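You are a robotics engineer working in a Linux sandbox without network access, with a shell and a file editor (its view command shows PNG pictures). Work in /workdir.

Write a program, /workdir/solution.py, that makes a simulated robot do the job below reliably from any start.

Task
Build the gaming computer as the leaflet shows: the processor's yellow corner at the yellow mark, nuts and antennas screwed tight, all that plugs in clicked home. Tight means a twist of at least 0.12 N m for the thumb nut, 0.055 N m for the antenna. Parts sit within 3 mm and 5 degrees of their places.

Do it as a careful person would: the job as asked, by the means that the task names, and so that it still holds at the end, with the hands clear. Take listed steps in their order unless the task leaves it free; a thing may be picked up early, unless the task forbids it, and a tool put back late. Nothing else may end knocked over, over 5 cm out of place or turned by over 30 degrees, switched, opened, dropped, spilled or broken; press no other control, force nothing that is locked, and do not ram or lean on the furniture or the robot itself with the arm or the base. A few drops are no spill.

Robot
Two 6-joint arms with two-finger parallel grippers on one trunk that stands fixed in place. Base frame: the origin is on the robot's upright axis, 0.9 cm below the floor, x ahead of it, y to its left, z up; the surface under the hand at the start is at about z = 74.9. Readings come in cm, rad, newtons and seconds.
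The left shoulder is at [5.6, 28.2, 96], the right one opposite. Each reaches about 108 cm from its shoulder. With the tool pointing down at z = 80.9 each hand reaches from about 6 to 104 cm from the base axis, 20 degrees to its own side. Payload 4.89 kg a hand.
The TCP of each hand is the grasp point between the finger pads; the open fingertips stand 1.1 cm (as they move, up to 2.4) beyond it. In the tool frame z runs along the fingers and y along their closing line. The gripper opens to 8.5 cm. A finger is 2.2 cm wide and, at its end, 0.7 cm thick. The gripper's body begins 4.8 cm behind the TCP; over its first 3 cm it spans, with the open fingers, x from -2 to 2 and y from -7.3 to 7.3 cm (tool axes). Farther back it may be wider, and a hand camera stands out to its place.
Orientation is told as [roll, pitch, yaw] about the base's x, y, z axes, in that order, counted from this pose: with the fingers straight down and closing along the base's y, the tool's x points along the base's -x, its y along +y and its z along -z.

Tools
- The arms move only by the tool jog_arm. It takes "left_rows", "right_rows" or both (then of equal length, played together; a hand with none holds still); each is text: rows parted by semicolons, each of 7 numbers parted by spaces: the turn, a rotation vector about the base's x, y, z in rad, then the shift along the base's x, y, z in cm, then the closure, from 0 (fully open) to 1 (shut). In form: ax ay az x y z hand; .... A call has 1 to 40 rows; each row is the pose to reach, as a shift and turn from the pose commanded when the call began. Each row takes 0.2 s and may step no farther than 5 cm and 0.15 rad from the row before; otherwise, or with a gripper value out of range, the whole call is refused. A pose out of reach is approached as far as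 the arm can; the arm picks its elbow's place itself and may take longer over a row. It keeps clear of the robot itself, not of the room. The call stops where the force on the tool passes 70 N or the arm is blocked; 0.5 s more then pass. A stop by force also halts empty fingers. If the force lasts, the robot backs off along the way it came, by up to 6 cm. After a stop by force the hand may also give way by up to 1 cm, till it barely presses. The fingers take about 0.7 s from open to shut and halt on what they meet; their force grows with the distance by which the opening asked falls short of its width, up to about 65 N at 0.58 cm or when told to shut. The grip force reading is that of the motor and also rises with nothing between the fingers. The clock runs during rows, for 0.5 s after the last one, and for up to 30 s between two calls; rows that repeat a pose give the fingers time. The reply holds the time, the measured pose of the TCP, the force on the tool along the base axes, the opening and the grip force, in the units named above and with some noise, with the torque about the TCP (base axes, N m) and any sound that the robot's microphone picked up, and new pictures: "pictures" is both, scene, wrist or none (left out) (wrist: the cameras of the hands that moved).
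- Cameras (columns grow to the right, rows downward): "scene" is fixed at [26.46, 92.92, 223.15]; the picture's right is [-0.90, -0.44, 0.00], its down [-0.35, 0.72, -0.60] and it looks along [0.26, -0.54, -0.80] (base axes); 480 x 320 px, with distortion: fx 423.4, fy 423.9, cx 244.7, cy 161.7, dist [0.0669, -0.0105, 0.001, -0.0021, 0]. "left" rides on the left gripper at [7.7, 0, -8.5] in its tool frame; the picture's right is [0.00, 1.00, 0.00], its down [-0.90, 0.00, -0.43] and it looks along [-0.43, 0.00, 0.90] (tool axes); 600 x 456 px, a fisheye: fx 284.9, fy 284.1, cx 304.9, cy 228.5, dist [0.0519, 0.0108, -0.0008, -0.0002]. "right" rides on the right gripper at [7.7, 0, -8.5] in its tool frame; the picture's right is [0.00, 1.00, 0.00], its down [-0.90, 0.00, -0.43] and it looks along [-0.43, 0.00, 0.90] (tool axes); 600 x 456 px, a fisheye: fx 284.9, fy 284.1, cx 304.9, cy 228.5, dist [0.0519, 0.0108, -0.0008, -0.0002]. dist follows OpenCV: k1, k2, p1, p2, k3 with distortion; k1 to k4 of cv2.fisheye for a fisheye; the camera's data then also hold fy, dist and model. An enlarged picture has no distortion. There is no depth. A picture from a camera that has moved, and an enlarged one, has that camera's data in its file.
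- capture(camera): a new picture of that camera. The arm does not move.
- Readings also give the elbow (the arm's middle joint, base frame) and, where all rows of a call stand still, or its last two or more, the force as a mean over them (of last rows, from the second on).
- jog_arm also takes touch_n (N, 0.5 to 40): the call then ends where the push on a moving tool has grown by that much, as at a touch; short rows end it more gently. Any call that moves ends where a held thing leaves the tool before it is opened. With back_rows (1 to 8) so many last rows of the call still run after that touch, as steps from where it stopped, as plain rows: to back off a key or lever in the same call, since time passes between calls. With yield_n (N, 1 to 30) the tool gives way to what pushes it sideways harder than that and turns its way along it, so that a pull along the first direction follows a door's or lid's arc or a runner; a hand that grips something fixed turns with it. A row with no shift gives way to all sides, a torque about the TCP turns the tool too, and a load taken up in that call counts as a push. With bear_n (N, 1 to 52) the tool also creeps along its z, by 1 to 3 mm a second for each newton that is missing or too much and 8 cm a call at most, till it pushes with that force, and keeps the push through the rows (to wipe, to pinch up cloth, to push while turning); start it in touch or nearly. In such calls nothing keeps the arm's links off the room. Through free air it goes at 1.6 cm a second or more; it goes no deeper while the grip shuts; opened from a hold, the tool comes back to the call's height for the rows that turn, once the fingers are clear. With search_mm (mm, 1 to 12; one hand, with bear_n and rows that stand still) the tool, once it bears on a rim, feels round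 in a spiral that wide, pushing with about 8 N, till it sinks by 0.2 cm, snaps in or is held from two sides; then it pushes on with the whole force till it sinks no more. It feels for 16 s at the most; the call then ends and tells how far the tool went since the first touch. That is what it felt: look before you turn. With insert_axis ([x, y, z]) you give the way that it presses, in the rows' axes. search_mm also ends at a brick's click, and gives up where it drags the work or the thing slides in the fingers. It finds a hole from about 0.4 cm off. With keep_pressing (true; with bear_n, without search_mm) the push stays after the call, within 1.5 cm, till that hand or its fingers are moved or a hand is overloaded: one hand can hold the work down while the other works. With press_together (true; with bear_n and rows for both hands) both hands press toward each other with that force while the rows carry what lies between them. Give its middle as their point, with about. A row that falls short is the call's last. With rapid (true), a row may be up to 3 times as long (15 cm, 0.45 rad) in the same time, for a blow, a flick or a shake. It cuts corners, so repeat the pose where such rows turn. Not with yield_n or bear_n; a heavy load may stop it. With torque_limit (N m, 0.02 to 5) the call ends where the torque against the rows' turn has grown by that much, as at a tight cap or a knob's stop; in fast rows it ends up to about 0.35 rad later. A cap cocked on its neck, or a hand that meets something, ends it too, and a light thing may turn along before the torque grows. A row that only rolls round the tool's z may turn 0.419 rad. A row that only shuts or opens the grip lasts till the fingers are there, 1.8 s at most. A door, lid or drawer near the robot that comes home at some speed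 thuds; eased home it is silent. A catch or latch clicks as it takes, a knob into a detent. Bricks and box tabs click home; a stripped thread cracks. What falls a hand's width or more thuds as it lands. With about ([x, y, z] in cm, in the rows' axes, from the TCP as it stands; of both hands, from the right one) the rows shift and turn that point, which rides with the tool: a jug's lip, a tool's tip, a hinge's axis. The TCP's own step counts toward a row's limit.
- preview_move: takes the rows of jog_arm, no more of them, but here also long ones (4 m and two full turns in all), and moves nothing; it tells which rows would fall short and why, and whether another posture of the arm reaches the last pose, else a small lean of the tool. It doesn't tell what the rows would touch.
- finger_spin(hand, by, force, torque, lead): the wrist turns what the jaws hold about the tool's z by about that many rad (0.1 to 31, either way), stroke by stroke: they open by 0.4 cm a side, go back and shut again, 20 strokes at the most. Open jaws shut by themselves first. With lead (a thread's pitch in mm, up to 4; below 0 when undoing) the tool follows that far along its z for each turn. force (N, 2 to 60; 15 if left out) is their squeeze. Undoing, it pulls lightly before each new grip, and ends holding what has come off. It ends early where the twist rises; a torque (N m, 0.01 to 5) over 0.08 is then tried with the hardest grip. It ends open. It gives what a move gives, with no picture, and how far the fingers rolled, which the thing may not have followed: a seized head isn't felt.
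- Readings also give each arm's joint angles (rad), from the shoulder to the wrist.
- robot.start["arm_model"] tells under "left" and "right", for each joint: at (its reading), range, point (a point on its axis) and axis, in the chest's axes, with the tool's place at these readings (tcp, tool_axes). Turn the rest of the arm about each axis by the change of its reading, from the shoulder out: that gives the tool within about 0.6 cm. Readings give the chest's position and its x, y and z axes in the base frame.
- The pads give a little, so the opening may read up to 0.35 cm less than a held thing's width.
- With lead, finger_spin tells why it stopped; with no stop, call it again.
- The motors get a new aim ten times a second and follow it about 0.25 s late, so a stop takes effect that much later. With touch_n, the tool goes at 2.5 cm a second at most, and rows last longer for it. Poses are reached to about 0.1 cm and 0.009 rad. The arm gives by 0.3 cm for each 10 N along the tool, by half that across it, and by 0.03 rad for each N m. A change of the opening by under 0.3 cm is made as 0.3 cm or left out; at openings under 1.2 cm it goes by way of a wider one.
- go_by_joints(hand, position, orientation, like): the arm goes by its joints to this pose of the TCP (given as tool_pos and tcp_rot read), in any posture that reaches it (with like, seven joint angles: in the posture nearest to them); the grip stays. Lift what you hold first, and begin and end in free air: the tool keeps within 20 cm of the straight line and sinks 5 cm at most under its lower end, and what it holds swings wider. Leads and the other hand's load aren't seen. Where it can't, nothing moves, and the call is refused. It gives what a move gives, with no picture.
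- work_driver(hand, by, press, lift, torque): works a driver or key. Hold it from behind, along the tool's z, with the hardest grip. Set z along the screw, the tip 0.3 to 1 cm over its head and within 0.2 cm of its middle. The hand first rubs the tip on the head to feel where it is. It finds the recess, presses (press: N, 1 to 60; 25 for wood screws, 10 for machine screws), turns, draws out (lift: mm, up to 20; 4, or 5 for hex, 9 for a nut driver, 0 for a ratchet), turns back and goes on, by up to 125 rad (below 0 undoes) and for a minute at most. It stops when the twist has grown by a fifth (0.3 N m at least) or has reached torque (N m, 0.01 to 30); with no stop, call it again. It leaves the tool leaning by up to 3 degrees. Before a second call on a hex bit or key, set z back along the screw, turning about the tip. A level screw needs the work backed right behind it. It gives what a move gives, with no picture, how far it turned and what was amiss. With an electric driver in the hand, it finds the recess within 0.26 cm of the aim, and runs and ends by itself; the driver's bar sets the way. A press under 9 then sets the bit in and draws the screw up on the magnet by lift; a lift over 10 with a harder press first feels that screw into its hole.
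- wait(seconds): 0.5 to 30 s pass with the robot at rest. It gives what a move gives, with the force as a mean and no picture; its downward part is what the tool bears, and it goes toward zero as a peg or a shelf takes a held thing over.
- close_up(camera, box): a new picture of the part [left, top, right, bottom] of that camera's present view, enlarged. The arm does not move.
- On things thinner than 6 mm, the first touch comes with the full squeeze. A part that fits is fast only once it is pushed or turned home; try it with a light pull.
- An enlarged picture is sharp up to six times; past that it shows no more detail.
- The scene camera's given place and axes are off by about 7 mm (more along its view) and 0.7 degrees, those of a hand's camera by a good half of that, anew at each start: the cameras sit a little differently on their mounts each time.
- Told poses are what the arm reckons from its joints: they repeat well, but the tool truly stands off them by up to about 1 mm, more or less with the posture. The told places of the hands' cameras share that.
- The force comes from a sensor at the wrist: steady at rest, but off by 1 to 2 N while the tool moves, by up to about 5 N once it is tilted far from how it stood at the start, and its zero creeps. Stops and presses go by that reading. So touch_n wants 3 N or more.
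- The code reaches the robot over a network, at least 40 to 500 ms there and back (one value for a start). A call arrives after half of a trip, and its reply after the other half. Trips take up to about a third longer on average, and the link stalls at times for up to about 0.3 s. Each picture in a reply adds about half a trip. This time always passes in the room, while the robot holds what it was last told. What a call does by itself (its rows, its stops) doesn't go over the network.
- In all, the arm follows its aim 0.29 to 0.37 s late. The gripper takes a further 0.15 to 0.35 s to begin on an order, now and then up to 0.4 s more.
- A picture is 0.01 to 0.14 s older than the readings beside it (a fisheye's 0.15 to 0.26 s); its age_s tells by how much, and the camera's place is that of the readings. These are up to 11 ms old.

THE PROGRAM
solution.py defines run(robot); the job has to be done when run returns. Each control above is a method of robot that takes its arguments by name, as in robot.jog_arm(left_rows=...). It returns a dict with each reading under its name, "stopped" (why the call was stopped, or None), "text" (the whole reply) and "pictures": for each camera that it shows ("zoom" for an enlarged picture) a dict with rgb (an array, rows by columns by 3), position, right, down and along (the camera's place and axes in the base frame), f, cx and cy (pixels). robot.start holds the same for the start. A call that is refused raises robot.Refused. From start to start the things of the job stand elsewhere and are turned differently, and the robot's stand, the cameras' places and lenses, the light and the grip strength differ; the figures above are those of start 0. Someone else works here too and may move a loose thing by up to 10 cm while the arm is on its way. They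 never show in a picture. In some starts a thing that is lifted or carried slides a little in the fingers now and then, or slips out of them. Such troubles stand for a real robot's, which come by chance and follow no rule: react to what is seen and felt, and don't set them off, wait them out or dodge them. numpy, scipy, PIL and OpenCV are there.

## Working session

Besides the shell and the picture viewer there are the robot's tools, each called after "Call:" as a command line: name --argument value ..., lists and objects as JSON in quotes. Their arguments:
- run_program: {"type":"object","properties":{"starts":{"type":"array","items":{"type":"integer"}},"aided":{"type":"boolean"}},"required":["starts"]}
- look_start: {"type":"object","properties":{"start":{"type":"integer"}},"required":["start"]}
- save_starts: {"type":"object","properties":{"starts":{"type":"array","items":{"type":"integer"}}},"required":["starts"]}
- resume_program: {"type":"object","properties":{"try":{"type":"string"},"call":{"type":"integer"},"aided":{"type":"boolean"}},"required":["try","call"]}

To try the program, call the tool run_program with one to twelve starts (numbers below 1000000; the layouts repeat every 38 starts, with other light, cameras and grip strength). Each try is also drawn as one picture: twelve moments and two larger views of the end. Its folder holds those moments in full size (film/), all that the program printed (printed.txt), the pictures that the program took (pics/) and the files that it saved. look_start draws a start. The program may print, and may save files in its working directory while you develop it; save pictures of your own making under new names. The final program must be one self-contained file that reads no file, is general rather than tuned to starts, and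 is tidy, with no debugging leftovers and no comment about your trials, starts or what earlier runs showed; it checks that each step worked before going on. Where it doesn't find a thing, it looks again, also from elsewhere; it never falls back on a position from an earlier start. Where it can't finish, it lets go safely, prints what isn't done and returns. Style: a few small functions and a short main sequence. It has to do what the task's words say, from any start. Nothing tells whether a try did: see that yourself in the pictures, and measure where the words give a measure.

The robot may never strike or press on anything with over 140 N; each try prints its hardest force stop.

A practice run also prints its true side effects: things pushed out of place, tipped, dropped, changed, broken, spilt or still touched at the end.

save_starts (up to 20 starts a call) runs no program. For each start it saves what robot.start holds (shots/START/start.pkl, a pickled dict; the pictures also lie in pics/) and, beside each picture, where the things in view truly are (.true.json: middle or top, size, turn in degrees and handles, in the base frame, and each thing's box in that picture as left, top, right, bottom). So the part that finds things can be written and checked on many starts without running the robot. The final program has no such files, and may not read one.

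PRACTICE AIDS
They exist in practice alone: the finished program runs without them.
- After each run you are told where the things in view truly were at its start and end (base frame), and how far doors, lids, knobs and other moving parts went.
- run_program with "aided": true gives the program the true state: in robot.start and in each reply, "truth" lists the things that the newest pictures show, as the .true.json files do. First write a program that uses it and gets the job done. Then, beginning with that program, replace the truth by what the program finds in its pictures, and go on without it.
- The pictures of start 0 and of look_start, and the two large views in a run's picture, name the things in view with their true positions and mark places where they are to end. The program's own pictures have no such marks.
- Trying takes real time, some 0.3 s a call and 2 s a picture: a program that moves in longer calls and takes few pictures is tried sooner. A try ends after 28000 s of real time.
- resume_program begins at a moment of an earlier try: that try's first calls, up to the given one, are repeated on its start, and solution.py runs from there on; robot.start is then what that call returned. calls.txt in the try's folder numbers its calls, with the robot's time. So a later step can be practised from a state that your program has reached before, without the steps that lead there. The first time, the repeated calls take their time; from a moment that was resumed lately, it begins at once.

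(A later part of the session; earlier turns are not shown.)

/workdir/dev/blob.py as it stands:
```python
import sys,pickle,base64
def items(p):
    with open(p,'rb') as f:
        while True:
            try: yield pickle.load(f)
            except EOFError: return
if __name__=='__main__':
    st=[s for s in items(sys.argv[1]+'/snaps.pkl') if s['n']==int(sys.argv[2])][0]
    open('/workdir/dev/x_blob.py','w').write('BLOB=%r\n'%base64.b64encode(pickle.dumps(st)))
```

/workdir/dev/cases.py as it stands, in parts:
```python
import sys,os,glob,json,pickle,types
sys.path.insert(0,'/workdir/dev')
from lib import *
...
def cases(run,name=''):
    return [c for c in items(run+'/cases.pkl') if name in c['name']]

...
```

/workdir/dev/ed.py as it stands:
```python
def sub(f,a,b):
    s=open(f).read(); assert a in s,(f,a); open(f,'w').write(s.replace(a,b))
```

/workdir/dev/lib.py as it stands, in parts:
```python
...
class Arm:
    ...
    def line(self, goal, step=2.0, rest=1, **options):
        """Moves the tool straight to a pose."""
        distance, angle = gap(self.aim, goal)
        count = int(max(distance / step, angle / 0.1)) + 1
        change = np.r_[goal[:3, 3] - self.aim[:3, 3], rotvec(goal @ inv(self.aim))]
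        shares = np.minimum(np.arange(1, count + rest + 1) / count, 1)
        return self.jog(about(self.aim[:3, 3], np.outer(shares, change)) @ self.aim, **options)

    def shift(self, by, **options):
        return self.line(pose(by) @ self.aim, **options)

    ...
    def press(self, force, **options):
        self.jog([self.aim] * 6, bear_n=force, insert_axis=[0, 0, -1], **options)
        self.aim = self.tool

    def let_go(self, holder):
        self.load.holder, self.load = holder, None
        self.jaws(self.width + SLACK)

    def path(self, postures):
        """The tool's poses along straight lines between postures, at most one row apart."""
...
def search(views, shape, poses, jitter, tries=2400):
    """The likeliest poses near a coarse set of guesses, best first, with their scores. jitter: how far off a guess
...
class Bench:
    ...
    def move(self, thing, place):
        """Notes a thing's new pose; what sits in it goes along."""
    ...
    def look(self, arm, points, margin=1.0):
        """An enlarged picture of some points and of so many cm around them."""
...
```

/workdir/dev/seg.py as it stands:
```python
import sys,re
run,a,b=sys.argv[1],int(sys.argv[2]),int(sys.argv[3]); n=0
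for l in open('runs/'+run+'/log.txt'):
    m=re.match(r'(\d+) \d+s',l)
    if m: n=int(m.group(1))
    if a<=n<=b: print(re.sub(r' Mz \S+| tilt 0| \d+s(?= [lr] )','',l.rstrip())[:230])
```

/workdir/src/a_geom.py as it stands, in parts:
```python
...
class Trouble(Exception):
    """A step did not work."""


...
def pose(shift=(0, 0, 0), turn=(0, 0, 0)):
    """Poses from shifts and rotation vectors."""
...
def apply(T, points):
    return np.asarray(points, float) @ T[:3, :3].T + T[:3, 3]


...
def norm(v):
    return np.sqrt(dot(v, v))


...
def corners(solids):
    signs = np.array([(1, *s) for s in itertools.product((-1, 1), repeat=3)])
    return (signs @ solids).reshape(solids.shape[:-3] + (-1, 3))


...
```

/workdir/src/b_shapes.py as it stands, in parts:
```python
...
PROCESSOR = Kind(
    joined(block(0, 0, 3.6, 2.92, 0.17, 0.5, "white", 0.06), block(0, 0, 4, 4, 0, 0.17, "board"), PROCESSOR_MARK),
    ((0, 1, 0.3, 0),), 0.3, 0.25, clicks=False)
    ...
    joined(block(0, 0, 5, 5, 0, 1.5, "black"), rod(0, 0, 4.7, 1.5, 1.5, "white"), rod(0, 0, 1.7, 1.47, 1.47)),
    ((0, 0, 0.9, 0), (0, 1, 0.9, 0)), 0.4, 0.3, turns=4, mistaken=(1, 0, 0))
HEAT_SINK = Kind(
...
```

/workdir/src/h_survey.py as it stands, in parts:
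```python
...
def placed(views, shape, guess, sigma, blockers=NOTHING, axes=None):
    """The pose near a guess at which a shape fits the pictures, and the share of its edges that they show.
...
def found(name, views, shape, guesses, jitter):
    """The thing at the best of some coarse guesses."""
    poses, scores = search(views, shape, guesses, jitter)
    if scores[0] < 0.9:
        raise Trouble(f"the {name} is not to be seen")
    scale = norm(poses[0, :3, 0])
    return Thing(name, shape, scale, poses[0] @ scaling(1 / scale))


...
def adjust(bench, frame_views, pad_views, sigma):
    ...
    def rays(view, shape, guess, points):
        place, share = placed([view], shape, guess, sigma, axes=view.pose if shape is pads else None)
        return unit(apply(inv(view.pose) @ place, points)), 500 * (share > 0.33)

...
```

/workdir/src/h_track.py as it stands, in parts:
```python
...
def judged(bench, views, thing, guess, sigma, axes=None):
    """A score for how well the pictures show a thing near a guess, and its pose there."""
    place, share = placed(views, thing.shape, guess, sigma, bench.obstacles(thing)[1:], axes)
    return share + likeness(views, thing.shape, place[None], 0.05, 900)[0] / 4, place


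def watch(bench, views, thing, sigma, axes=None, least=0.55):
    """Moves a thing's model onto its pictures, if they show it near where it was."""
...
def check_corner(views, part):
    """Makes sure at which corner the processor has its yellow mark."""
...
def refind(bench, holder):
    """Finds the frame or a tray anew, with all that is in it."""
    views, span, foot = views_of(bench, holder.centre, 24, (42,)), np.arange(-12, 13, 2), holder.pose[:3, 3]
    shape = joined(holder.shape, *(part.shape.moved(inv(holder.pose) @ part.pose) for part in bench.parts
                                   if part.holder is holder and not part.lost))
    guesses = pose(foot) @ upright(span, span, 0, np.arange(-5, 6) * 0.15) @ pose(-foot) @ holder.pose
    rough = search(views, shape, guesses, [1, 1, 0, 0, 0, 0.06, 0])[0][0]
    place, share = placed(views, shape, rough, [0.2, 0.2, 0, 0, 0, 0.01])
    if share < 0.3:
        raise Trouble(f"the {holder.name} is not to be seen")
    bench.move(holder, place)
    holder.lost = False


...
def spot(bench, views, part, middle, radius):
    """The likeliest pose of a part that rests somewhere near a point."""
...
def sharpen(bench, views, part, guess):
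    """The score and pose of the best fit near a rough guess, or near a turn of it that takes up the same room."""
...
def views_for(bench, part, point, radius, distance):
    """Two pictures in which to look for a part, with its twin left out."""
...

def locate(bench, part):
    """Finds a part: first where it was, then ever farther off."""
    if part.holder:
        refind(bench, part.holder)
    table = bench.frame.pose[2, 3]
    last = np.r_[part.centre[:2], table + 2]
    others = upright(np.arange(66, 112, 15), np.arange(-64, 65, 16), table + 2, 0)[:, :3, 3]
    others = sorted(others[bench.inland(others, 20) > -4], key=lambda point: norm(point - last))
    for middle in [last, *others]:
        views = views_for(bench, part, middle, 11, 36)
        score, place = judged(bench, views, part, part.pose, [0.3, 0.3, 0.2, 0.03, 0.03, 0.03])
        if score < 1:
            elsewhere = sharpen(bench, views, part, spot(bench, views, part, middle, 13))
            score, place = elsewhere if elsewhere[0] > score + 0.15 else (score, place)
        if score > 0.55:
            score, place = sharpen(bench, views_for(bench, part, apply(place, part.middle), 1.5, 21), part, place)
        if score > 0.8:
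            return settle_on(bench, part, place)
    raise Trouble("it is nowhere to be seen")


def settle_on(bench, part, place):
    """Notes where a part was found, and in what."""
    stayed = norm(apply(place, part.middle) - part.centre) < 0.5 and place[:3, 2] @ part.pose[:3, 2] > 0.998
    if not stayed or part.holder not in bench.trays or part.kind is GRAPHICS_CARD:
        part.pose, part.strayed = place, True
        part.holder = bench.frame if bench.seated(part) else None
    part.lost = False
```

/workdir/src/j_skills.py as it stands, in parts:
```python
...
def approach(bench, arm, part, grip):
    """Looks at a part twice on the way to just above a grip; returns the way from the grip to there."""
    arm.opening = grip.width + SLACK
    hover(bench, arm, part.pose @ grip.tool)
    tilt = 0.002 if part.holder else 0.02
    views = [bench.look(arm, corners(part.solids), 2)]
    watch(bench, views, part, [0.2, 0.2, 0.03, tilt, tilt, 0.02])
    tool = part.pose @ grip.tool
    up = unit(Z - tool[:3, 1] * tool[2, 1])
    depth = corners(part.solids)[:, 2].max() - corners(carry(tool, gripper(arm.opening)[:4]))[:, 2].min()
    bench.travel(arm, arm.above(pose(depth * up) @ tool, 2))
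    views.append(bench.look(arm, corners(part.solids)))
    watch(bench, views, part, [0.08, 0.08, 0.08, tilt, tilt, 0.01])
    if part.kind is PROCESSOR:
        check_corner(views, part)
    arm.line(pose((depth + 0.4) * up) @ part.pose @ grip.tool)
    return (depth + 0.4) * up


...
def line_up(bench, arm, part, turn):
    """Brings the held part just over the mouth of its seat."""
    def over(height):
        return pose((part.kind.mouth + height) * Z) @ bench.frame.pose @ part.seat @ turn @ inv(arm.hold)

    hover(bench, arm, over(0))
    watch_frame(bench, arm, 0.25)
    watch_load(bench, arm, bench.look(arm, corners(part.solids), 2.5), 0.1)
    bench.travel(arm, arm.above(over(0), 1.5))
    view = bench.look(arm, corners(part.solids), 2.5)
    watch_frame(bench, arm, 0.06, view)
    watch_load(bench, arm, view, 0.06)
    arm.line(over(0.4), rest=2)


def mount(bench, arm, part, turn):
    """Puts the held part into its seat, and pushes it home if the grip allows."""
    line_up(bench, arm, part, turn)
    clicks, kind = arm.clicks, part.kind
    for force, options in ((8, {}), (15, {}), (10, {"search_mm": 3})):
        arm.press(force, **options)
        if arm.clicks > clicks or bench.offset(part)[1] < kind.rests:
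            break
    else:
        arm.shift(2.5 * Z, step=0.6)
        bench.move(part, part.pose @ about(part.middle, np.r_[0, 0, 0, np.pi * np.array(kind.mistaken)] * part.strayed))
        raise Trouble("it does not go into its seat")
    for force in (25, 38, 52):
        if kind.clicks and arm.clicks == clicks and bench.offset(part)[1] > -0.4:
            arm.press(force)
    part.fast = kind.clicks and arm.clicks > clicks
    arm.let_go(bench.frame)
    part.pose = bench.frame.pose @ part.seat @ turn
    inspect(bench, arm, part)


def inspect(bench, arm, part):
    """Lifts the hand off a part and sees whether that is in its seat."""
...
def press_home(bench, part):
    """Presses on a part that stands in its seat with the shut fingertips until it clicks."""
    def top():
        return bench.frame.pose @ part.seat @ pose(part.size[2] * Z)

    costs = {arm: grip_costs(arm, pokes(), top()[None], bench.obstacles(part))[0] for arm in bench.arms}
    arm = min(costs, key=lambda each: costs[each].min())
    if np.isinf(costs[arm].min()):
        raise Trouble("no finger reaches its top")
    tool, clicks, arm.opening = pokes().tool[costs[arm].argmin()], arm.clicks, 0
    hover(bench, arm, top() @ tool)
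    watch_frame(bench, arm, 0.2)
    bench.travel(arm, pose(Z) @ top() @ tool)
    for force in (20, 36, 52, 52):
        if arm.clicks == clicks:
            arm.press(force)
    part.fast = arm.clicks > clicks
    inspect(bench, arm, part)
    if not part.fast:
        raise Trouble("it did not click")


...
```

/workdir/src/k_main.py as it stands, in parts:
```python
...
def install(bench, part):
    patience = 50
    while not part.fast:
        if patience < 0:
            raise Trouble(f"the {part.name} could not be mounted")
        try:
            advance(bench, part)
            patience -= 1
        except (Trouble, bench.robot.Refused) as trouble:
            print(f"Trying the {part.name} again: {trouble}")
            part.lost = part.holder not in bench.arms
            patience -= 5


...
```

```bash
cd /workdir; cat > /tmp/e.py <<'E'
import sys; sys.path.insert(0,'/workdir/dev')
from ed import sub
# locate
sub('src/h_track.py','''    for middle in [last, *others]:
        views = views_for(bench, part, middle, 11, 36)
        score, place = judged(bench, views, part, part.pose, [0.3, 0.3, 0.2, 0.03, 0.03, 0.03])
        if score < 1:
            elsewhere = sharpen(bench, views, part, spot(bench, views, part, middle, 13))
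            score, place = elsewhere if elsewhere[0] > score + 0.15 else (score, place)
        if score > 0.55:
            score, place = sharpen(bench, views_for(bench, part, apply(place, part.middle), 1.5, 21), part, place)
        if score > 0.8:
            return settle_on(bench, part, place)
    raise Trouble("it is nowhere to be seen")
''','''    finds = []
    for middle in [last, *others]:
        finds.append(best_find(bench, part, middle))
        score, place = max(finds, key=lambda find: find[0])
        if score > max(0.9 - 0.06 * len(finds), 0.56):
            return settle_on(bench, part, place)
    raise Trouble("it is nowhere to be seen", cost=20)
''')
sub('src/h_track.py','''def locate(bench, part):''','''def stayed(part, place):
    return norm(apply(place, part.middle) - part.centre) < 0.5 and place[:3, 2] @ part.pose[:3, 2] > 0.998


def best_find(bench, part, middle):
    """The score and pose of what looks most like a part around a point."""
    views = views_for(bench, part, middle, 11, 36)
    score, place = judged(bench, views, part, part.pose, [0.3, 0.3, 0.2, 0.03, 0.03, 0.03])
    if score < 1:
        elsewhere = sharpen(bench, views, part, spot(bench, views, part, middle, 13))
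        score, place = elsewhere if elsewhere[0] > score + 0.12 else (score, place)
    if score > 0.45:
        score, place = sharpen(bench, views_for(bench, part, apply(place, part.middle), 1.5, 21), part, place)
    return score + 0.2 * (score > 0.55 and stayed(part, place)), place


def locate(bench, part):''')
sub('src/h_track.py','''    stayed = norm(apply(place, part.middle) - part.centre) < 0.5 and place[:3, 2] @ part.pose[:3, 2] > 0.998
    if not stayed or part.holder''','''    if not stayed(part, place) or part.holder''')
sub('src/a_geom.py','''    """A step did not work."""
''','''    """A step did not work. cost: how much of the patience for a part that uses up."""

    def __init__(self, reason, cost=4):
        super().__init__(reason)
        self.cost = cost
''')
sub('src/k_main.py','patience -= 5','patience -= getattr(trouble, "cost", 4)')
sub('src/h_track.py','''    place, share = placed(views, shape, rough, [0.2, 0.2, 0, 0, 0, 0.01])
    if share < 0.3:
        raise Trouble(f"the {holder.name} is not to be seen")
    bench.move(holder, place)
''','''    if scores[0] < 0.9:
        raise Trouble(f"the {holder.name} is not to be seen")
    bench.move(holder, placed(views, shape, places[0], [0.2, 0.2, 0, 0, 0, 0.01])[0])
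''')
sub('src/h_track.py','rough = search(views, shape, guesses, [1, 1, 0, 0, 0, 0.06, 0])[0][0]\n    if scores','places, scores = search(views, shape, guesses, [1, 1, 0, 0, 0, 0.06, 0])\n    if scores')
sub('src/h_survey.py','500 * (share > 0.33)','500 * (share > 0.22)')
# approach
sub('src/j_skills.py','''    views = [bench.look(arm, corners(part.solids), 2)]
    watch(bench, views, part, [0.2, 0.2, 0.03, tilt, tilt, 0.02])''','''    far = bench.look(arm, corners(part.solids), 2)
    watch(bench, [far], part, [0.2, 0.2, 0.03, tilt, tilt, 0.02])''')
sub('src/j_skills.py','''    views.append(bench.look(arm, corners(part.solids)))
    watch(bench, views, part, [0.08, 0.08, 0.08, tilt, tilt, 0.01])
    if part.kind is PROCESSOR:
        check_corner(views, part)''','''    near = bench.look(arm, corners(part.solids))
    watch(bench, [near], part, [0.06, 0.06, 0.04, tilt, tilt, 0.01])
    if part.kind is PROCESSOR:
        check_corner([far, near], part)''')
sub('src/j_skills.py','''    arm.line(over(0.4), rest=2)
''','''    arm.line(over(0.8), rest=2)
    arm.aim = arm.tool
    arm.line(over(0.4))
''')
sub('src/j_skills.py','''    clicks, kind = arm.clicks, part.kind
    for force, options in ((8, {}), (15, {}), (10, {"search_mm": 3})):''','''    clicks, kind = arm.clicks, part.kind
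    firm = 25 if kind.clicks else 14
    for force, options in ((8, {}), (firm, {}), (firm, {"search_mm": 3})):''')
sub('src/j_skills.py','''    else:
        arm.shift(2.5 * Z, step=0.6)
''','''    else:
        arm.press(2)
        arm.shift(2.5 * Z, step=0.6)
''')
sub('src/j_skills.py','''    part.fast = kind.clicks and arm.clicks > clicks
    arm.let_go(bench.frame)
    part.pose = bench.frame.pose @ part.seat @ turn
''','''    arm.let_go(bench.frame)
    part.pose, part.fast = bench.frame.pose @ part.seat @ turn, kind.clicks and arm.clicks > clicks
''')
sub('src/j_skills.py','''            arm.press(force)
    part.fast = arm.clicks > clicks
    inspect(bench, arm, part)
    if not part.fast:
        raise Trouble("it did not click")''','''            arm.press(force)
    arm.press(2)
    part.fast = arm.clicks > clicks
    inspect(bench, arm, part)
    if not part.fast:
        part.holder = None''')
sub('src/j_skills.py','''    """Presses on a part that stands in its seat with the shut fingertips until it clicks."""''','''    """Presses on a part in its seat with the shut fingertips; unless it clicks, it is left to be mounted anew."""''')
sub('src/b_shapes.py','((0, 0, 0.9, 0), (0, 1, 0.9, 0)), 0.4, 0.3, turns=4','((0, 0, 0.9, 0), (0, 1, 0.9, 0)), 0.3, 0.2, turns=4')
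E
python /tmp/e.py; grep -h "adjust" runs/018_start*/log.txt; python dev/seg.py 018_start3 258 292 | cut -c1-200
```

```text
adjust .45 .43 .37 .49 .46 .49 .46 .49 .65 .72 k .9934 TRUE [-.02 -0. -.4] tilt 0
adjust .45 .42 .40 .49 .45 .50 .46 .51 .66 .74 k .9933 TRUE [-.02 -0. -.4] tilt 0
adjust .56 .53 .53 .57 .51 .60 .54 .63 .79 .76 k .9786 TRUE [-.12 -.01 -.35] tilt 0
adjust .57 .54 .54 .59 .52 .62 .54 .66 .79 .75 k .9781 TRUE [-.12 -.01 -.36] tilt 0
adjust .49 .46 .44 .46 .39 .40 .37 .41 .74 .66 k 1.0273 TRUE [-.04 -.02 -.38] tilt 0
adjust .49 .47 .45 .46 .39 .41 .37 .41 .75 .68 k 1.0273 TRUE [-.04 -.01 -.38] tilt 0
adjust .50 .26 .29 .45 .48 .39 .41 .49 .71 .79 k .9323 TRUE [.03 -.04 -.33] tilt 0
adjust .52 .42 .46 .45 .48 .39 .41 .51 .73 .81 k .9326 TRUE [.03 -.04 -.32] tilt 0
adjust .47 .45 .44 .48 .59 .48 .51 .55 .65 .81 k .9819 TRUE [0. -.05 -.33] tilt 0
adjust .47 .45 .44 .48 .59 .48 .51 .56 .65 .84 k .9820 TRUE [-0. -.05 -.33] tilt 0
adjust .55 .53 .46 .51 .47 .46 .46 .50 .73 .69 k .9925 TRUE [.02 .03 -.49] tilt 0
adjust .56 .53 .46 .51 .47 .46 .47 .51 .73 .71 k .9925 TRUE [.02 .03 -.49] tilt 0
259 l 29 [87.48 23.64 87.46] F [-.3 .8 .2] w 5.67 .0
watch first fan .85/1.42 [.07 .01 -.02] [0. 0. .3] TRUE [.01 .06 .02]
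261 l 4 [87.56 23.6 79.29] F [-.5 .6 0.] w 5.67 .0
watch first fan .83/1.38 [0. -.03 -.05] [0. -0. -0.] TRUE [.01 .1 .07]
263 l 2 [87.56 23.6 77.59] F [-.5 .3 .4] w 5.67 .1
264 l 4 touch_n=4 [87.61 23.61 76.5] F [0. .4 .1] w 5.67 .0
265 l 2 [87.61 23.61 76.51] F [-.3 .4 0.] w 4.95 30.7
266 l 7 [87.57 23.61 79.43] F [-.1 .1 -.1] w 4.95 30.5
267 l 15 [69.88 6.71 89.38] F [.3 .7 -.6] w 4.95 30.7
watch frame .41/.66 [-.03 -.01 -.02] [0. 0. 0.] TRUE [.04 -.01 -.3]
watch first fan .80/1.31 [.07 0. -.02] [-0. 0. .1] TRUE [-.06 -.02 .12]
270 l 4 [69.82 6.68 83.92] F [-.3 .2 .2] w 4.95 30.5
watch frame .41/.55 .43/.61 [-.03 0. .02] [0. 0. -.1] TRUE [.07 -.01 -.33]
watch first fan .81/1.31 [-.01 0. -.01] [0. 0. -0.] TRUE [-.1 .01 .09]
273 l 3 [69.82 6.69 82.81] F [-.5 .5 .2] w 4.92 30.5
274 l 6 bear_n=8 [69.84 6.68 82.09] F [.4 -.3 8.2] w 4.92 30.7
height [.08 .02 .01]
275 l 6 bear_n=25 [69.84 6.67 82.08] F [-4. 1.4 24.5] w 4.92 30.5
height [.08 .01 .01]
276 l 6 bear_n=38 [69.85 6.66 82.06] F [-7.8 3.2 39.] w 4.92 30.8
height [.1 -.01 .01]
277 l 6 bear_n=52 [69.93 6.69 81.74] F [-9.8 7.3 51.2] w 4.92 31.3
height [.15 -.33 .01]
278 l 2 [69.94 6.69 81.78] F [-.6 .5 .3] w 5.6 .0
279 l 4 [69.92 6.61 81.28] F [1.5 -1.4 10.1] w 5.65 8.5
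280 l 2 [69.77 6.73 82.32] F [-.6 .2 .6] w 5.6 .0 row 2 (left hand): the held thing left the tool
watch frame .40/.56 [-.03 .02 -0.] [0. 0. -0.] TRUE [-0. -.03 -.32]
watch first fan .84/1.34 [.06 -.09 .03] [-.2 -.1 .5] TRUE [-.02 .01 .12]
offset [.11 .03 .01] False
snap 282
283 l 18 [69.83 6.76 90.21] F [.2 .6 .1] w .0 23.0
watch frame .54/.83 [.05 -0. .01] [0. 0. 0.] TRUE [-.06 -.03 -.33]
285 l 4 [69.88 6.77 84.21] F [-.3 .6 .3] w .0 22.5
286 l 6 bear_n=20 [69.9 6.77 83.34] F [-5.2 3. 19.3] w .0 21.0
287 l 6 bear_n=36 [69.91 6.76 83.33] F [-10.2 5.4 37.7] w .0 21.0
288 l 6 bear_n=52 [69.87 6.79 83.19] F [-14. 7.1 51.8] w .0 21.0 {'heard': 'snap'}
289 l 2 [69.87 6.78 83.2] F [-10.8 5.5 39.8] w .0 20.7
miss [0. -.01 -.6]
290 l 2 [69.89 6.78 83.21] F [-2.7 1.7 9.2] w .0 21.0
watch frame .40/.54 .40/.56 [-.02 .03 .01] [0. 0. 0.] TRUE [.06 -.06 -.34]
watch first fan .80/1.20 .84/1.25 [-.05 -.13 -.05] [1.4 -.2 .3] TRUE [.05 .03 .09]
offset [.12 -.05 .03] True
===== second fan 292
snap 292
plan left mount .5 z [0. 0. -1.] w 4.91
```

```bash
cd /workdir; for s in 1 3 19; do grep -E "^[0-9]+ [0-9]+s" runs/018_start$s/log.txt | grep -A3 -E "bear_n=(38|52)" | grep -v "^--" | cut -c1-150 | head -42; echo; done
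```

```text
286 829s l 6 bear_n=38 [88.75 11.49 82.74] F [-7.3 .2 37.5] Mz -.08 w 4.88 59.1 {'heard': 'snap'}
287 831s l 2 [88.74 11.49 82.74] F [-.9 .3 0.] Mz .0 w 5.56 .0 
288 832s l 3 [88.72 11.51 82.2] F [-4.7 .3 4.5] Mz -.04 w 5.6 3.3 
289 834s l 2 [88.85 11.56 83.51] F [-.5 .4 -.1] Mz -.01 w 5.56 .1 
418 1032s r 6 bear_n=38 [76.86 -1.79 81.13] F [-8.9 -3.9 36.] Mz .02 w 5.28 59.2 {'heard': 'snap'}
419 1034s r 2 [76.86 -1.79 81.13] F [-.2 .5 .1] Mz -.01 w 6.04 .0 
420 1036s r 5 [76.78 -1.82 81.69] F [-.6 .9 -1.3] Mz -.04 w 6.04 .0 
421 1037s r 2 [76.78 -1.83 83.26] F [-.3 .7 -.4] Mz -.03 w 6.04 .1 
547 1421s l 6 bear_n=38 [73.83 10.21 83.07] F [-7.7 5.9 36.7] Mz -.11 w 2.32 59.9 
548 1423s l 6 bear_n=52 [73.82 10.19 83.02] F [-14.5 7.4 51.3] Mz .07 w 2.32 59.8 {'heard': 'snap'}
549 1426s l 2 [73.81 10.19 83.03] F [-.8 .7 .3] Mz .03 w 3.04 .0 
550 1427s l 5 [73.78 10.15 83.29] F [-.6 .9 -.2] Mz .01 w 3.04 .1 
551 1428s l 2 [73.77 10.16 84.75] F [-1.1 .6 -.5] Mz .03 w 3.04 .1 

276 885s l 6 bear_n=38 [69.85 6.66 82.06] F [-7.8 3.2 39.] Mz -.22 w 4.92 30.8 
277 887s l 6 bear_n=52 [69.93 6.69 81.74] F [-9.8 7.3 51.2] Mz -.36 w 4.92 31.3 
278 890s l 2 [69.94 6.69 81.78] F [-.6 .5 .3] Mz -.02 w 5.6 .0 
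279 892s l 4 [69.92 6.61 81.28] F [1.5 -1.4 10.1] Mz -.18 w 5.65 8.5 
280 894s l 2 [69.77 6.73 82.32] F [-.6 .2 .6] Mz -.02 w 5.6 .0 row 2 (left hand): the held thing left the tool 
288 911s l 6 bear_n=52 [69.87 6.79 83.19] F [-14. 7.1 51.8] Mz -.26 w .0 21.0 {'heard': 'snap'}
289 913s l 2 [69.87 6.78 83.2] F [-10.8 5.5 39.8] Mz -.26 w .0 20.7 
290 914s l 2 [69.89 6.78 83.21] F [-2.7 1.7 9.2] Mz -.09 w .0 21.0 
293 922s l 17 [86.55 30.33 87.09] F [-.5 .3 .4] Mz -.02 w 5.65 .1 
310 953s l 6 bear_n=38 [70.58 -0. 81.96] F [-11.2 3.6 37.1] Mz -.03 w 4.92 31.1 
311 955s l 6 bear_n=52 [70.56 -.02 81.74] F [-13.1 3.8 52.8] Mz -.02 w 4.92 31.1 
312 958s l 2 [70.56 -.05 81.8] F [-.5 .4 .5] Mz -.02 w 5.6 .1 
313 960s l 3 [70.55 .07 80.67] F [-.4 .7 .1] Mz -.04 w 5.6 .0 
314 961s l 2 [70.57 .06 82.18] F [-.1 .4 -.2] Mz -.03 w 5.6 .0 
322 981s l 6 bear_n=52 [70.47 1.34 83.2] F [-15.2 8.2 53.4] Mz -.02 w .0 21.0 {'heard': 'snap'}
323 982s l 2 [70.48 1.34 83.21] F [-11.9 6.5 41.6] Mz -.02 w .0 20.7 
324 984s l 2 [70.49 1.34 83.22] F [-4.1 2.4 12.2] Mz -.03 w .0 21.5 
327 991s l 17 [83.66 38.4 87.13] F [-.1 .7 .3] Mz -.02 w 4.08 .0 
344 1023s l 6 bear_n=38 [70.39 -4.44 78.62] F [-9.6 3.6 36.4] Mz -.06 w 3.33 30.8 
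345 1025s l 6 bear_n=52 [70.38 -4.46 78.18] F [-3.4 2.6 3.9] Mz .02 w 3.35 31.3 row 3 (left hand): the force on the tool passed its limit at 78 N (the
346 1027s l 2 [70.37 -4.47 78.19] F [-.6 .3 .1] Mz -.02 w 4.05 .1 {'tops so far': '1, the hardest at 78 N'} stops so far: 1, the hardest at 78 N
347 1029s l 4 [70.43 -4.51 79.94] F [-.3 .6 -.2] Mz -.04 w 4.05 .0 {'tops so far': '1, the hardest at 78 N'} stops so far: 1, the hardest at 78 N
348 1031s l 2 [70.43 -4.52 81.43] F [-.1 .4 -.1] Mz -.03 w 4.05 .1 {'tops so far': '1, the hardest at 78 N'} stops so far: 1, the hardest at 78 N
356 1050s l 6 bear_n=52 [70.42 -4.43 79.59] F [-11.9 6.9 51.1] Mz .02 w .0 20.4 {'tops so far': '1, the hardest at 78 N'} stops so far: 1, the hardest
357 1053s l 6 bear_n=52 [70.42 -4.43 79.59] F [-11.9 6.8 51.2] Mz .03 w .0 20.7 {'tops so far': '1, the hardest at 78 N'} stops so far: 1, the hardest
358 1054s l 2 [70.43 -4.43 79.6] F [-8.8 4.9 39.8] Mz .02 w .0 20.8 {'tops so far': '1, the hardest at 78 N'} stops so far: 1, the hardest at 78 N
359 1056s l 2 [70.42 -4.41 79.63] F [-1.9 1.2 12.8] Mz -.02 w .0 20.3 {'tops so far': '1, the hardest at 78 N'} stops so far: 1, the hardest at 78 N
362 1068s l 40 [83.55 18.3 103.17] F [-.4 1. -.6] Mz .03 w .0 22.5 {'tops so far': '1, the hardest at 78 N'} stops so far: 1, the hardest at 78 N
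421 1249s r 6 bear_n=38 [70.86 -4.54 78.97] F [-10.6 -4.7 36.] Mz .03 w 3.33 30.6 {'tops so far': '1, the hardest at 78 N'} stops so far: 1, the harde
422 1250s r 6 bear_n=52 [70.83 -4.52 78.2] F [-.5 -.8 .5] Mz .04 w 3.33 31.1 row 3 (right hand): the force on the tool passed its limit at 73 N (the r
423 1252s r 2 [70.9 -4.5 78.16] F [-.1 .1 -1.2] Mz .03 w 4.05 .1 {'tops so far': '2, the hardest at 78 N'} stops so far: 2, the hardest at 78 N
424 1254s r 4 [70.89 -4.55 80.02] F [0. .3 -1.6] Mz .02 w 4.05 .0 {'tops so far': '2, the hardest at 78 N'} stops so far: 2, the hardest at 78 N
425 1256s r 2 [70.89 -4.52 81.54] F [.3 -.1 -1.4] Mz .03 w 4.05 .0 {'tops so far': '2, the hardest at 78 N'} stops so far: 2, the hardest at 78 N
580 1641s r 6 bear_n=38 [78.85 -5.81 79.18] F [-9.9 -1.8 37.9] Mz -.16 w 5.2 30.8 {'tops so far': '2, the hardest at 78 N'} stops so far: 2, the harde
581 1643s r 6 bear_n=52 [78.87 -5.81 78.48] F [-10.7 -2.8 49.1] Mz -.27 w 5.2 30.7 {'heard': 'snap', 'tops so far': '2, the hardest at 78 N'} stops so
582 1646s r 2 [78.87 -5.81 78.49] F [.3 .1 -1.5] Mz .05 w 5.92 .1 {'tops so far': '2, the hardest at 78 N'} stops so far: 2, the hardest at 78 N
583 1648s r 5 [78.76 -5.94 78.6] F [.3 -.4 -1.4] Mz .04 w 5.92 .1 {'tops so far': '2, the hardest at 78 N'} stops so far: 2, the hardest at 78 N
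584 1649s r 2 [78.78 -5.96 80.02] F [.5 -.2 -2.3] Mz .04 w 5.92 .1 {'tops so far': '2, the hardest at 78 N'} stops so far: 2, the hardest at 78 N
604 1691s r 6 bear_n=38 [79.47 -8.52 80.05] F [-10.6 -4. 37.5] Mz .02 w 5.33 30.5 {'heard': 'snap', 'tops so far': '2, the hardest at 78 N'} stops so 
605 1693s r 2 [79.47 -8.52 80.05] F [.2 -.8 -1.] Mz .04 w 6.08 .0 {'tops so far': '2, the hardest at 78 N'} stops so far: 2, the hardest at 78 N
606 1696s r 5 [79.53 -8.58 80.88] F [.3 .3 -1.8] Mz .03 w 6.08 .0 {'tops so far': '2, the hardest at 78 N'} stops so far: 2, the hardest at 78 N
607 1697s r 2 [79.49 -8.61 82.37] F [.3 .3 -1.7] Mz .04 w 6.08 .1 {'tops so far': '2, the hardest at 78 N'} stops so far: 2, the hardest at 78 N

477 1188s l 6 bear_n=38 [86.65 3.08 81.16] F [-6.2 4.7 39.] Mz .09 w 1.02 37.5 {'heard': 'snap'}
478 1190s l 2 [86.65 3.05 81.15] F [-.6 -.6 0.] Mz .05 w 1.73 .1 
479 1192s l 4 [86.69 3.15 81.23] F [-.4 -.8 -.5] Mz .06 w 1.73 .0 
480 1193s l 2 [86.68 3.14 82.67] F [-.3 -.7 -.8] Mz .05 w 1.73 .0 
539 1348s l 6 bear_n=38 [78.45 -.83 82.8] F [0. 3. 35.9] Mz -.05 w 2.21 38.0 
540 1350s l 6 bear_n=52 [78.51 -.77 82.07] F [-1.5 4.2 44.8] Mz -.03 w 2.21 37.4 
541 1352s l 2 [78.63 -.77 82.21] F [-.3 .2 -.9] Mz -.02 w 2.91 .0 
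542 1354s l 5 [78.18 -.86 82.57] F [-.7 .9 -1.1] Mz -.03 w 2.91 .0 
543 1355s l 2 [78.15 -.85 84.09] F [-.5 0. -1.4] Mz -.02 w 2.91 .1 
```

```bash
cd /workdir; cat dev/x_crack.py; grep -A12 CRACKTEST runs/018_start1/log.txt | cut -c1-420; python - <<'E'
import sys; sys.path.insert(0,'dev')
from blob import items
for c in items('runs/018_start19/cases.pkl'):
    if 'nut' in c['name']: print(c['n'],c['truth'])
E
grep -B3 -E "^stroke" runs/018_start19/log.txt | sed -n '110,160p' | cut -c1-170
```

```text
@wrap
def _clear_hands(old,b):
    if all(p.fast for p in b.parts):
      for p in (b.parts[17],b.parts[2]):
        a,g,sw=widest_sweep(b,p)
        if g.tool[2,2]<-.999:
            log('CRACKTEST',p.name); approach(b,a,p,g); enter(a,p,g)
            for t in (p.kind.torque,.2,.3,.45,.7,1.1):
                r=a.read(b.robot.finger_spin(hand=a.side,by=3,lead=.7,torque=t,force=20)); a.aim=a.tool
                if r.get('heard'): break
            a.shift(5*Z)
    old(b)
CRACKTEST second antenna
767 1920s l 3 [79.34 16.47 93.36] F [-1.9 -.2 -.2] Mz .02 w 1.92 .0 
watch second antenna .49/1.03 .52/1.09 [-.02 -.06 -0.] [0. -0. 0.] TRUE [-.03 .02 -.08] tilt 0
769 1921s l 3 [79.36 16.33 90.87] F [-2. .2 .2] Mz .03 w 1.92 .1 
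watch second antenna .47/1.01 .46/1.00 [-0. .01 -.02] [0. -0. 0.] TRUE [-.03 .01 -.06] tilt 0
771 1923s l 2 [79.27 16.36 89.25] F [-1.9 -.2 .7] Mz .03 w 1.92 .0 
772 1926s l 9 touch_n=4 [79.29 16.35 86.29] F [-2. -.2 .4] Mz .04 w 1.92 .0 
773 1938s l 1 by=3 lead=.7 torque=.055 force=20 [79.29 16.33 86.29] F [-2.1 .2 .5] Mz .02 w 1.84 .1 the twist at the wrist rose to the torque asked for {'gers rolled': .017, 'strokes': 2} fingers rolled: .017 strokes: 2
774 1951s l 1 by=3 lead=.7 torque=.2 force=20 [79.25 16.31 86.29] F [-2.1 -.3 .1] Mz .02 w 1.84 .0 the twist at the wrist rose to the torque asked for {'gers rolled': .105, 'strokes': 2} fingers rolled: .105 strokes: 2
775 1961s l 1 by=3 lead=.7 torque=.3 force=20 [79.37 16.63 86.3] F [-2. -.3 -.1] Mz .01 w 1.84 .0 {'gers rolled': 3.002, 'strokes': 2} fingers rolled: 3.002 strokes: 2
776 1988s l 1 by=3 lead=.7 torque=.45 force=20 [79.33 16.49 86.32] F [-1.7 -.3 0.] Mz .02 w 1.84 .1 {'gers rolled': 3.002, 'strokes': 3} fingers rolled: 3.002 strokes: 3
777 2006s l 1 by=3 lead=.7 torque=.7 force=20 [79.36 16.51 86.33] F [-2.1 -.3 -.1] Mz .0 w 1.84 .1 {'gers rolled': 3.002, 'strokes': 2} fingers rolled: 3.002 strokes: 2
778 2030s l 1 by=3 lead=.7 torque=1.1 force=20 [79.32 16.49 86.32] F [-1.7 -.1 -.5] Mz .01 w 1.84 .0 {'gers rolled': 3.002, 'strokes': 3} fingers rolled: 3.002 strokes: 3
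85 [{'name': 'thumb nut', 'centre': [74.2, 48.3, 76.7], 'size': [1.8, 1.8, 4.1], 'yaw': -87.0, 'tilt': 0, 'foot_top_z': [74.6, 78.7]}, {'name': 'thumb nut', 'centre': [74.4, 44.1, 76.7], 'size': [1.8, 1.8, 4.1], 'yaw': -87.0, 'tilt': 0, 'foot_top_z': [74.6, 78.7]}]
87 [{'name': 'thumb nut', 'centre': [74.2, 48.3, 76.7], 'size': [1.8, 1.8, 4.1], 'yaw': -87.0, 'tilt': 0, 'foot_top_z': [74.6, 78.7]}, {'name': 'thumb nut', 'centre': [74.4, 44.1, 76.7], 'size': [1.8, 1.8, 4.1], 'yaw': -87.0, 'tilt': 0, 'foot_top_z': [74.6, 78.7]}]
94 [{'name': 'thumb nut', 'centre': [74.2, 48.3, 76.7], 'size': [1.8, 1.8, 4.1], 'yaw': -87.0, 'tilt': 0, 'foot_top_z': [74.6, 78.7]}, {'name': 'thumb nut', 'centre': [69.8, 8.0, 88.2], 'size': [1.8, 1.8, 4.1], 'yaw': 15.0, 'tilt': 0, 'foot_top_z': [86.1, 90.3]}]
97 [{'name': 'thumb nut', 'centre': [74.2, 48.3, 76.7], 'size': [1.8, 1.8, 4.1], 'yaw': -87.0, 'tilt': 0, 'foot_top_z': [74.6, 78.7]}, {'name': 'thumb nut', 'centre': [69.7, 8.0, 82.2], 'size': [1.8, 1.8, 4.1], 'yaw': 15.0, 'tilt': 0, 'foot_top_z': [80.2, 84.3]}]
104 [{'name': 'thumb nut', 'centre': [74.2, 48.3, 76.7], 'size': [1.8, 1.8, 4.1], 'yaw': -87.0, 'tilt': 0, 'foot_top_z': [74.6, 78.7]}, {'name': 'thumb nut', 'centre': [69.7, 8.0, 79.8], 'size': [1.8, 1.8, 4.1], 'yaw': 15.0, 'tilt': 0, 'foot_top_z': [77.8, 81.9]}]
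176 [{'name': 'thumb nut', 'centre': [74.2, 48.3, 76.7], 'size': [1.8, 1.8, 4.1], 'yaw': -87.0, 'tilt': 0, 'foot_top_z': [74.6, 78.7]}, {'name': 'thumb nut', 'centre': [69.7, 8.0, 79.4], 'size': [1.8, 1.8, 4.1], 'yaw': 120.0, 'tilt': 0, 'foot_top_z': [77.3, 81.5]}]
178 [{'name': 'thumb nut', 'centre': [74.2, 48.3, 76.7], 'size': [1.8, 1.8, 4.1], 'yaw': -87.0, 'tilt': 0, 'foot_top_z': [74.6, 78.7]}, {'name': 'thumb nut', 'centre': [69.7, 8.0, 79.4], 'size': [1.8, 1.8, 4.1], 'yaw': 120.0, 'tilt': 0, 'foot_top_z': [77.3, 81.5]}]
180 [{'name': 'thumb nut', 'centre': [74.2, 48.3, 76.7], 'size': [1.8, 1.8, 4.1], 'yaw': -87.0, 'tilt': 0, 'foot_top_z': [74.6, 78.7]}, {'name': 'thumb nut', 'centre': [69.7, 8.0, 79.4], 'size': [1.8, 1.8, 4.1], 'yaw': 120.0, 'tilt': 0, 'foot_top_z': [77.3, 81.5]}]
187 [{'name': 'thumb nut', 'centre': [78.2, 11.8, 88.2], 'size': [1.8, 1.8, 4.1], 'yaw': 32.0, 'tilt': 1, 'foot_top_z': [86.2, 90.3]}, {'name': 'thumb nut', 'centre': [69.7, 8.0, 79.4], 'size': [1.8, 1.8, 4.1], 'yaw': 120.0, 'tilt': 0, 'foot_top_z': [77.3, 81.5]}]
190 [{'name': 'thumb nut', 'centre': [78.2, 11.8, 82.1], 'size': [1.8, 1.8, 4.1], 'yaw': 32.0, 'tilt': 1, 'foot_top_z': [80.0, 84.1]}, {'name': 'thumb nut', 'centre': [69.7, 8.0, 79.4], 'size': [1.8, 1.8, 4.1], 'yaw': 120.0, 'tilt': 0, 'foot_top_z': [77.3, 81.5]}]
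197 [{'name': 'thumb nut', 'centre': [78.2, 11.8, 79.8], 'size': [1.8, 1.8, 4.1], 'yaw': 32.0, 'tilt': 0, 'foot_top_z': [77.8, 81.9]}, {'name': 'thumb nut', 'centre': [69.7, 8.0, 79.4], 'size': [1.8, 1.8, 4.1], 'yaw': 120.0, 'tilt': 0, 'foot_top_z': [77.3, 81.5]}]
281 [{'name': 'thumb nut', 'centre': [78.2, 11.8, 79.4], 'size': [1.8, 1.8, 4.1], 'yaw': -91.0, 'tilt': 0, 'foot_top_z': [77.4, 81.5]}, {'name': 'thumb nut', 'centre': [69.7, 8.0, 79.4], 'size': [1.8, 1.8, 4.1], 'yaw': 120.0, 'tilt': 0, 'foot_top_z': [77.3, 81.5]}]
--
227 628s l 31 torque_limit=.22 [78.22 11.84 82.97] F [-.2 -.5 2.5] Mz .0 w 1.76 17.2 
228 629s l 2 [78.22 11.85 82.84] F [0. -.3 -.4] Mz -.01 w 2.37 .0 
229 636s l 31 [78.24 11.82 82.92] F [-.2 -.4 -.1] Mz -.02 w 2.37 .1 
stroke .010 sq .24 30
--
231 644s l 31 torque_limit=.22 [78.22 11.81 82.89] F [-.2 0. -.3] Mz -.03 w 1.76 17.3 
232 646s l 2 [78.22 11.81 82.89] F [-.2 -.1 -.2] Mz -.02 w 2.37 .0 
233 653s l 31 [78.27 11.82 82.93] F [-.2 -.4 -.6] Mz -.01 w 2.37 .1 
stroke -.010 sq .24 30
--
235 661s l 31 torque_limit=.22 [78.22 11.8 82.89] F [-3.1 -1.2 .7] Mz -.01 w 1.63 17.5 
236 663s l 2 [78.22 11.79 82.89] F [-.5 -.1 -.2] Mz -.03 w 2.4 .1 
237 670s l 31 [78.27 11.81 82.94] F [0. -.3 -.4] Mz -.01 w 2.4 .2 
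stroke .019 sq .24 30
--
239 678s l 31 torque_limit=.22 [78.24 11.82 82.91] F [-.3 -.6 2.4] Mz -.02 w 1.76 17.3 
240 680s l 2 [78.22 11.83 82.82] F [-.1 0. 0.] Mz -.02 w 2.37 .1 
241 686s l 31 [78.25 11.82 82.94] F [-.6 0. -.2] Mz -.02 w 2.37 .0 
stroke -.000 sq .24 30
--
243 695s l 31 torque_limit=.22 [78.23 11.84 82.9] F [.2 -.3 2.5] Mz .0 w 1.76 17.3 
244 696s l 2 [78.23 11.83 82.81] F [-.8 -.1 .2] Mz -.02 w 2.37 .0 
245 703s l 31 [78.24 11.85 82.91] F [.1 -.4 -.4] Mz -.01 w 2.37 .1 
stroke .020 sq .24 30
--
247 711s l 31 torque_limit=.22 [78.25 11.83 82.9] F [-.3 -.4 -.6] Mz -.05 w 1.63 18.0 row 17 (left hand): the torque grew by the amount asked 
248 713s l 2 [78.25 11.83 82.9] F [-.1 -.4 -.7] Mz -.01 w 2.4 .1 
249 717s l 18 [78.24 11.83 82.94] F [-.2 .5 -.3] Mz -.01 w 2.4 .1 
stroke .220 sq .24 30
--
251 727s l 31 torque_limit=.22 [78.24 11.86 82.84] F [-.7 0. 0.] Mz -.01 w 1.76 19.7 
252 728s l 2 [78.24 11.86 82.84] F [-.4 .1 -.3] Mz -.02 w 2.5 .1 
253 735s l 31 [78.24 11.81 82.93] F [-.2 .4 0.] Mz -.01 w 2.5 .1 
stroke .010 sq .24 30
--
255 739s l 31 torque_limit=.22 [78.2 11.81 82.89] F [-.1 -.1 -.1] Mz .01 w 1.66 17.6 row 7 (left hand): the torque grew by the amount asked 
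256 740s l 2 [78.21 11.81 82.89] F [.1 0. 0.] Mz -.01 w 2.4 .1 
257 742s l 7 [78.21 11.8 82.89] F [-.4 .1 .1] Mz -.02 w 2.4 .1 
stroke .220 sq .24 30
--
259 753s l 31 torque_limit=.22 [78.19 11.78 82.83] F [.7 -.2 -.3] Mz .06 w 1.76 19.7 
260 754s l 2 [78.19 11.78 82.82] F [.3 -.3 -.3] Mz -.01 w 2.4 .0 
261 761s l 31 [78.24 11.79 82.92] F [-.5 .1 -.1] Mz -.02 w 2.4 .0 
stroke .070 sq .24 30
--
263 772s l 31 torque_limit=.22 [78.23 11.82 82.83] F [-.1 -.1 .2] Mz .08 w 1.76 21.1 
264 774s l 2 [78.23 11.82 82.83] F [-.1 -.1 0.] Mz -.01 w 2.37 .0 
265 780s l 31 [78.23 11.79 82.95] F [-.4 .3 -.3] Mz -.01 w 2.37 .0 
stroke .090 sq .30 30
--
```

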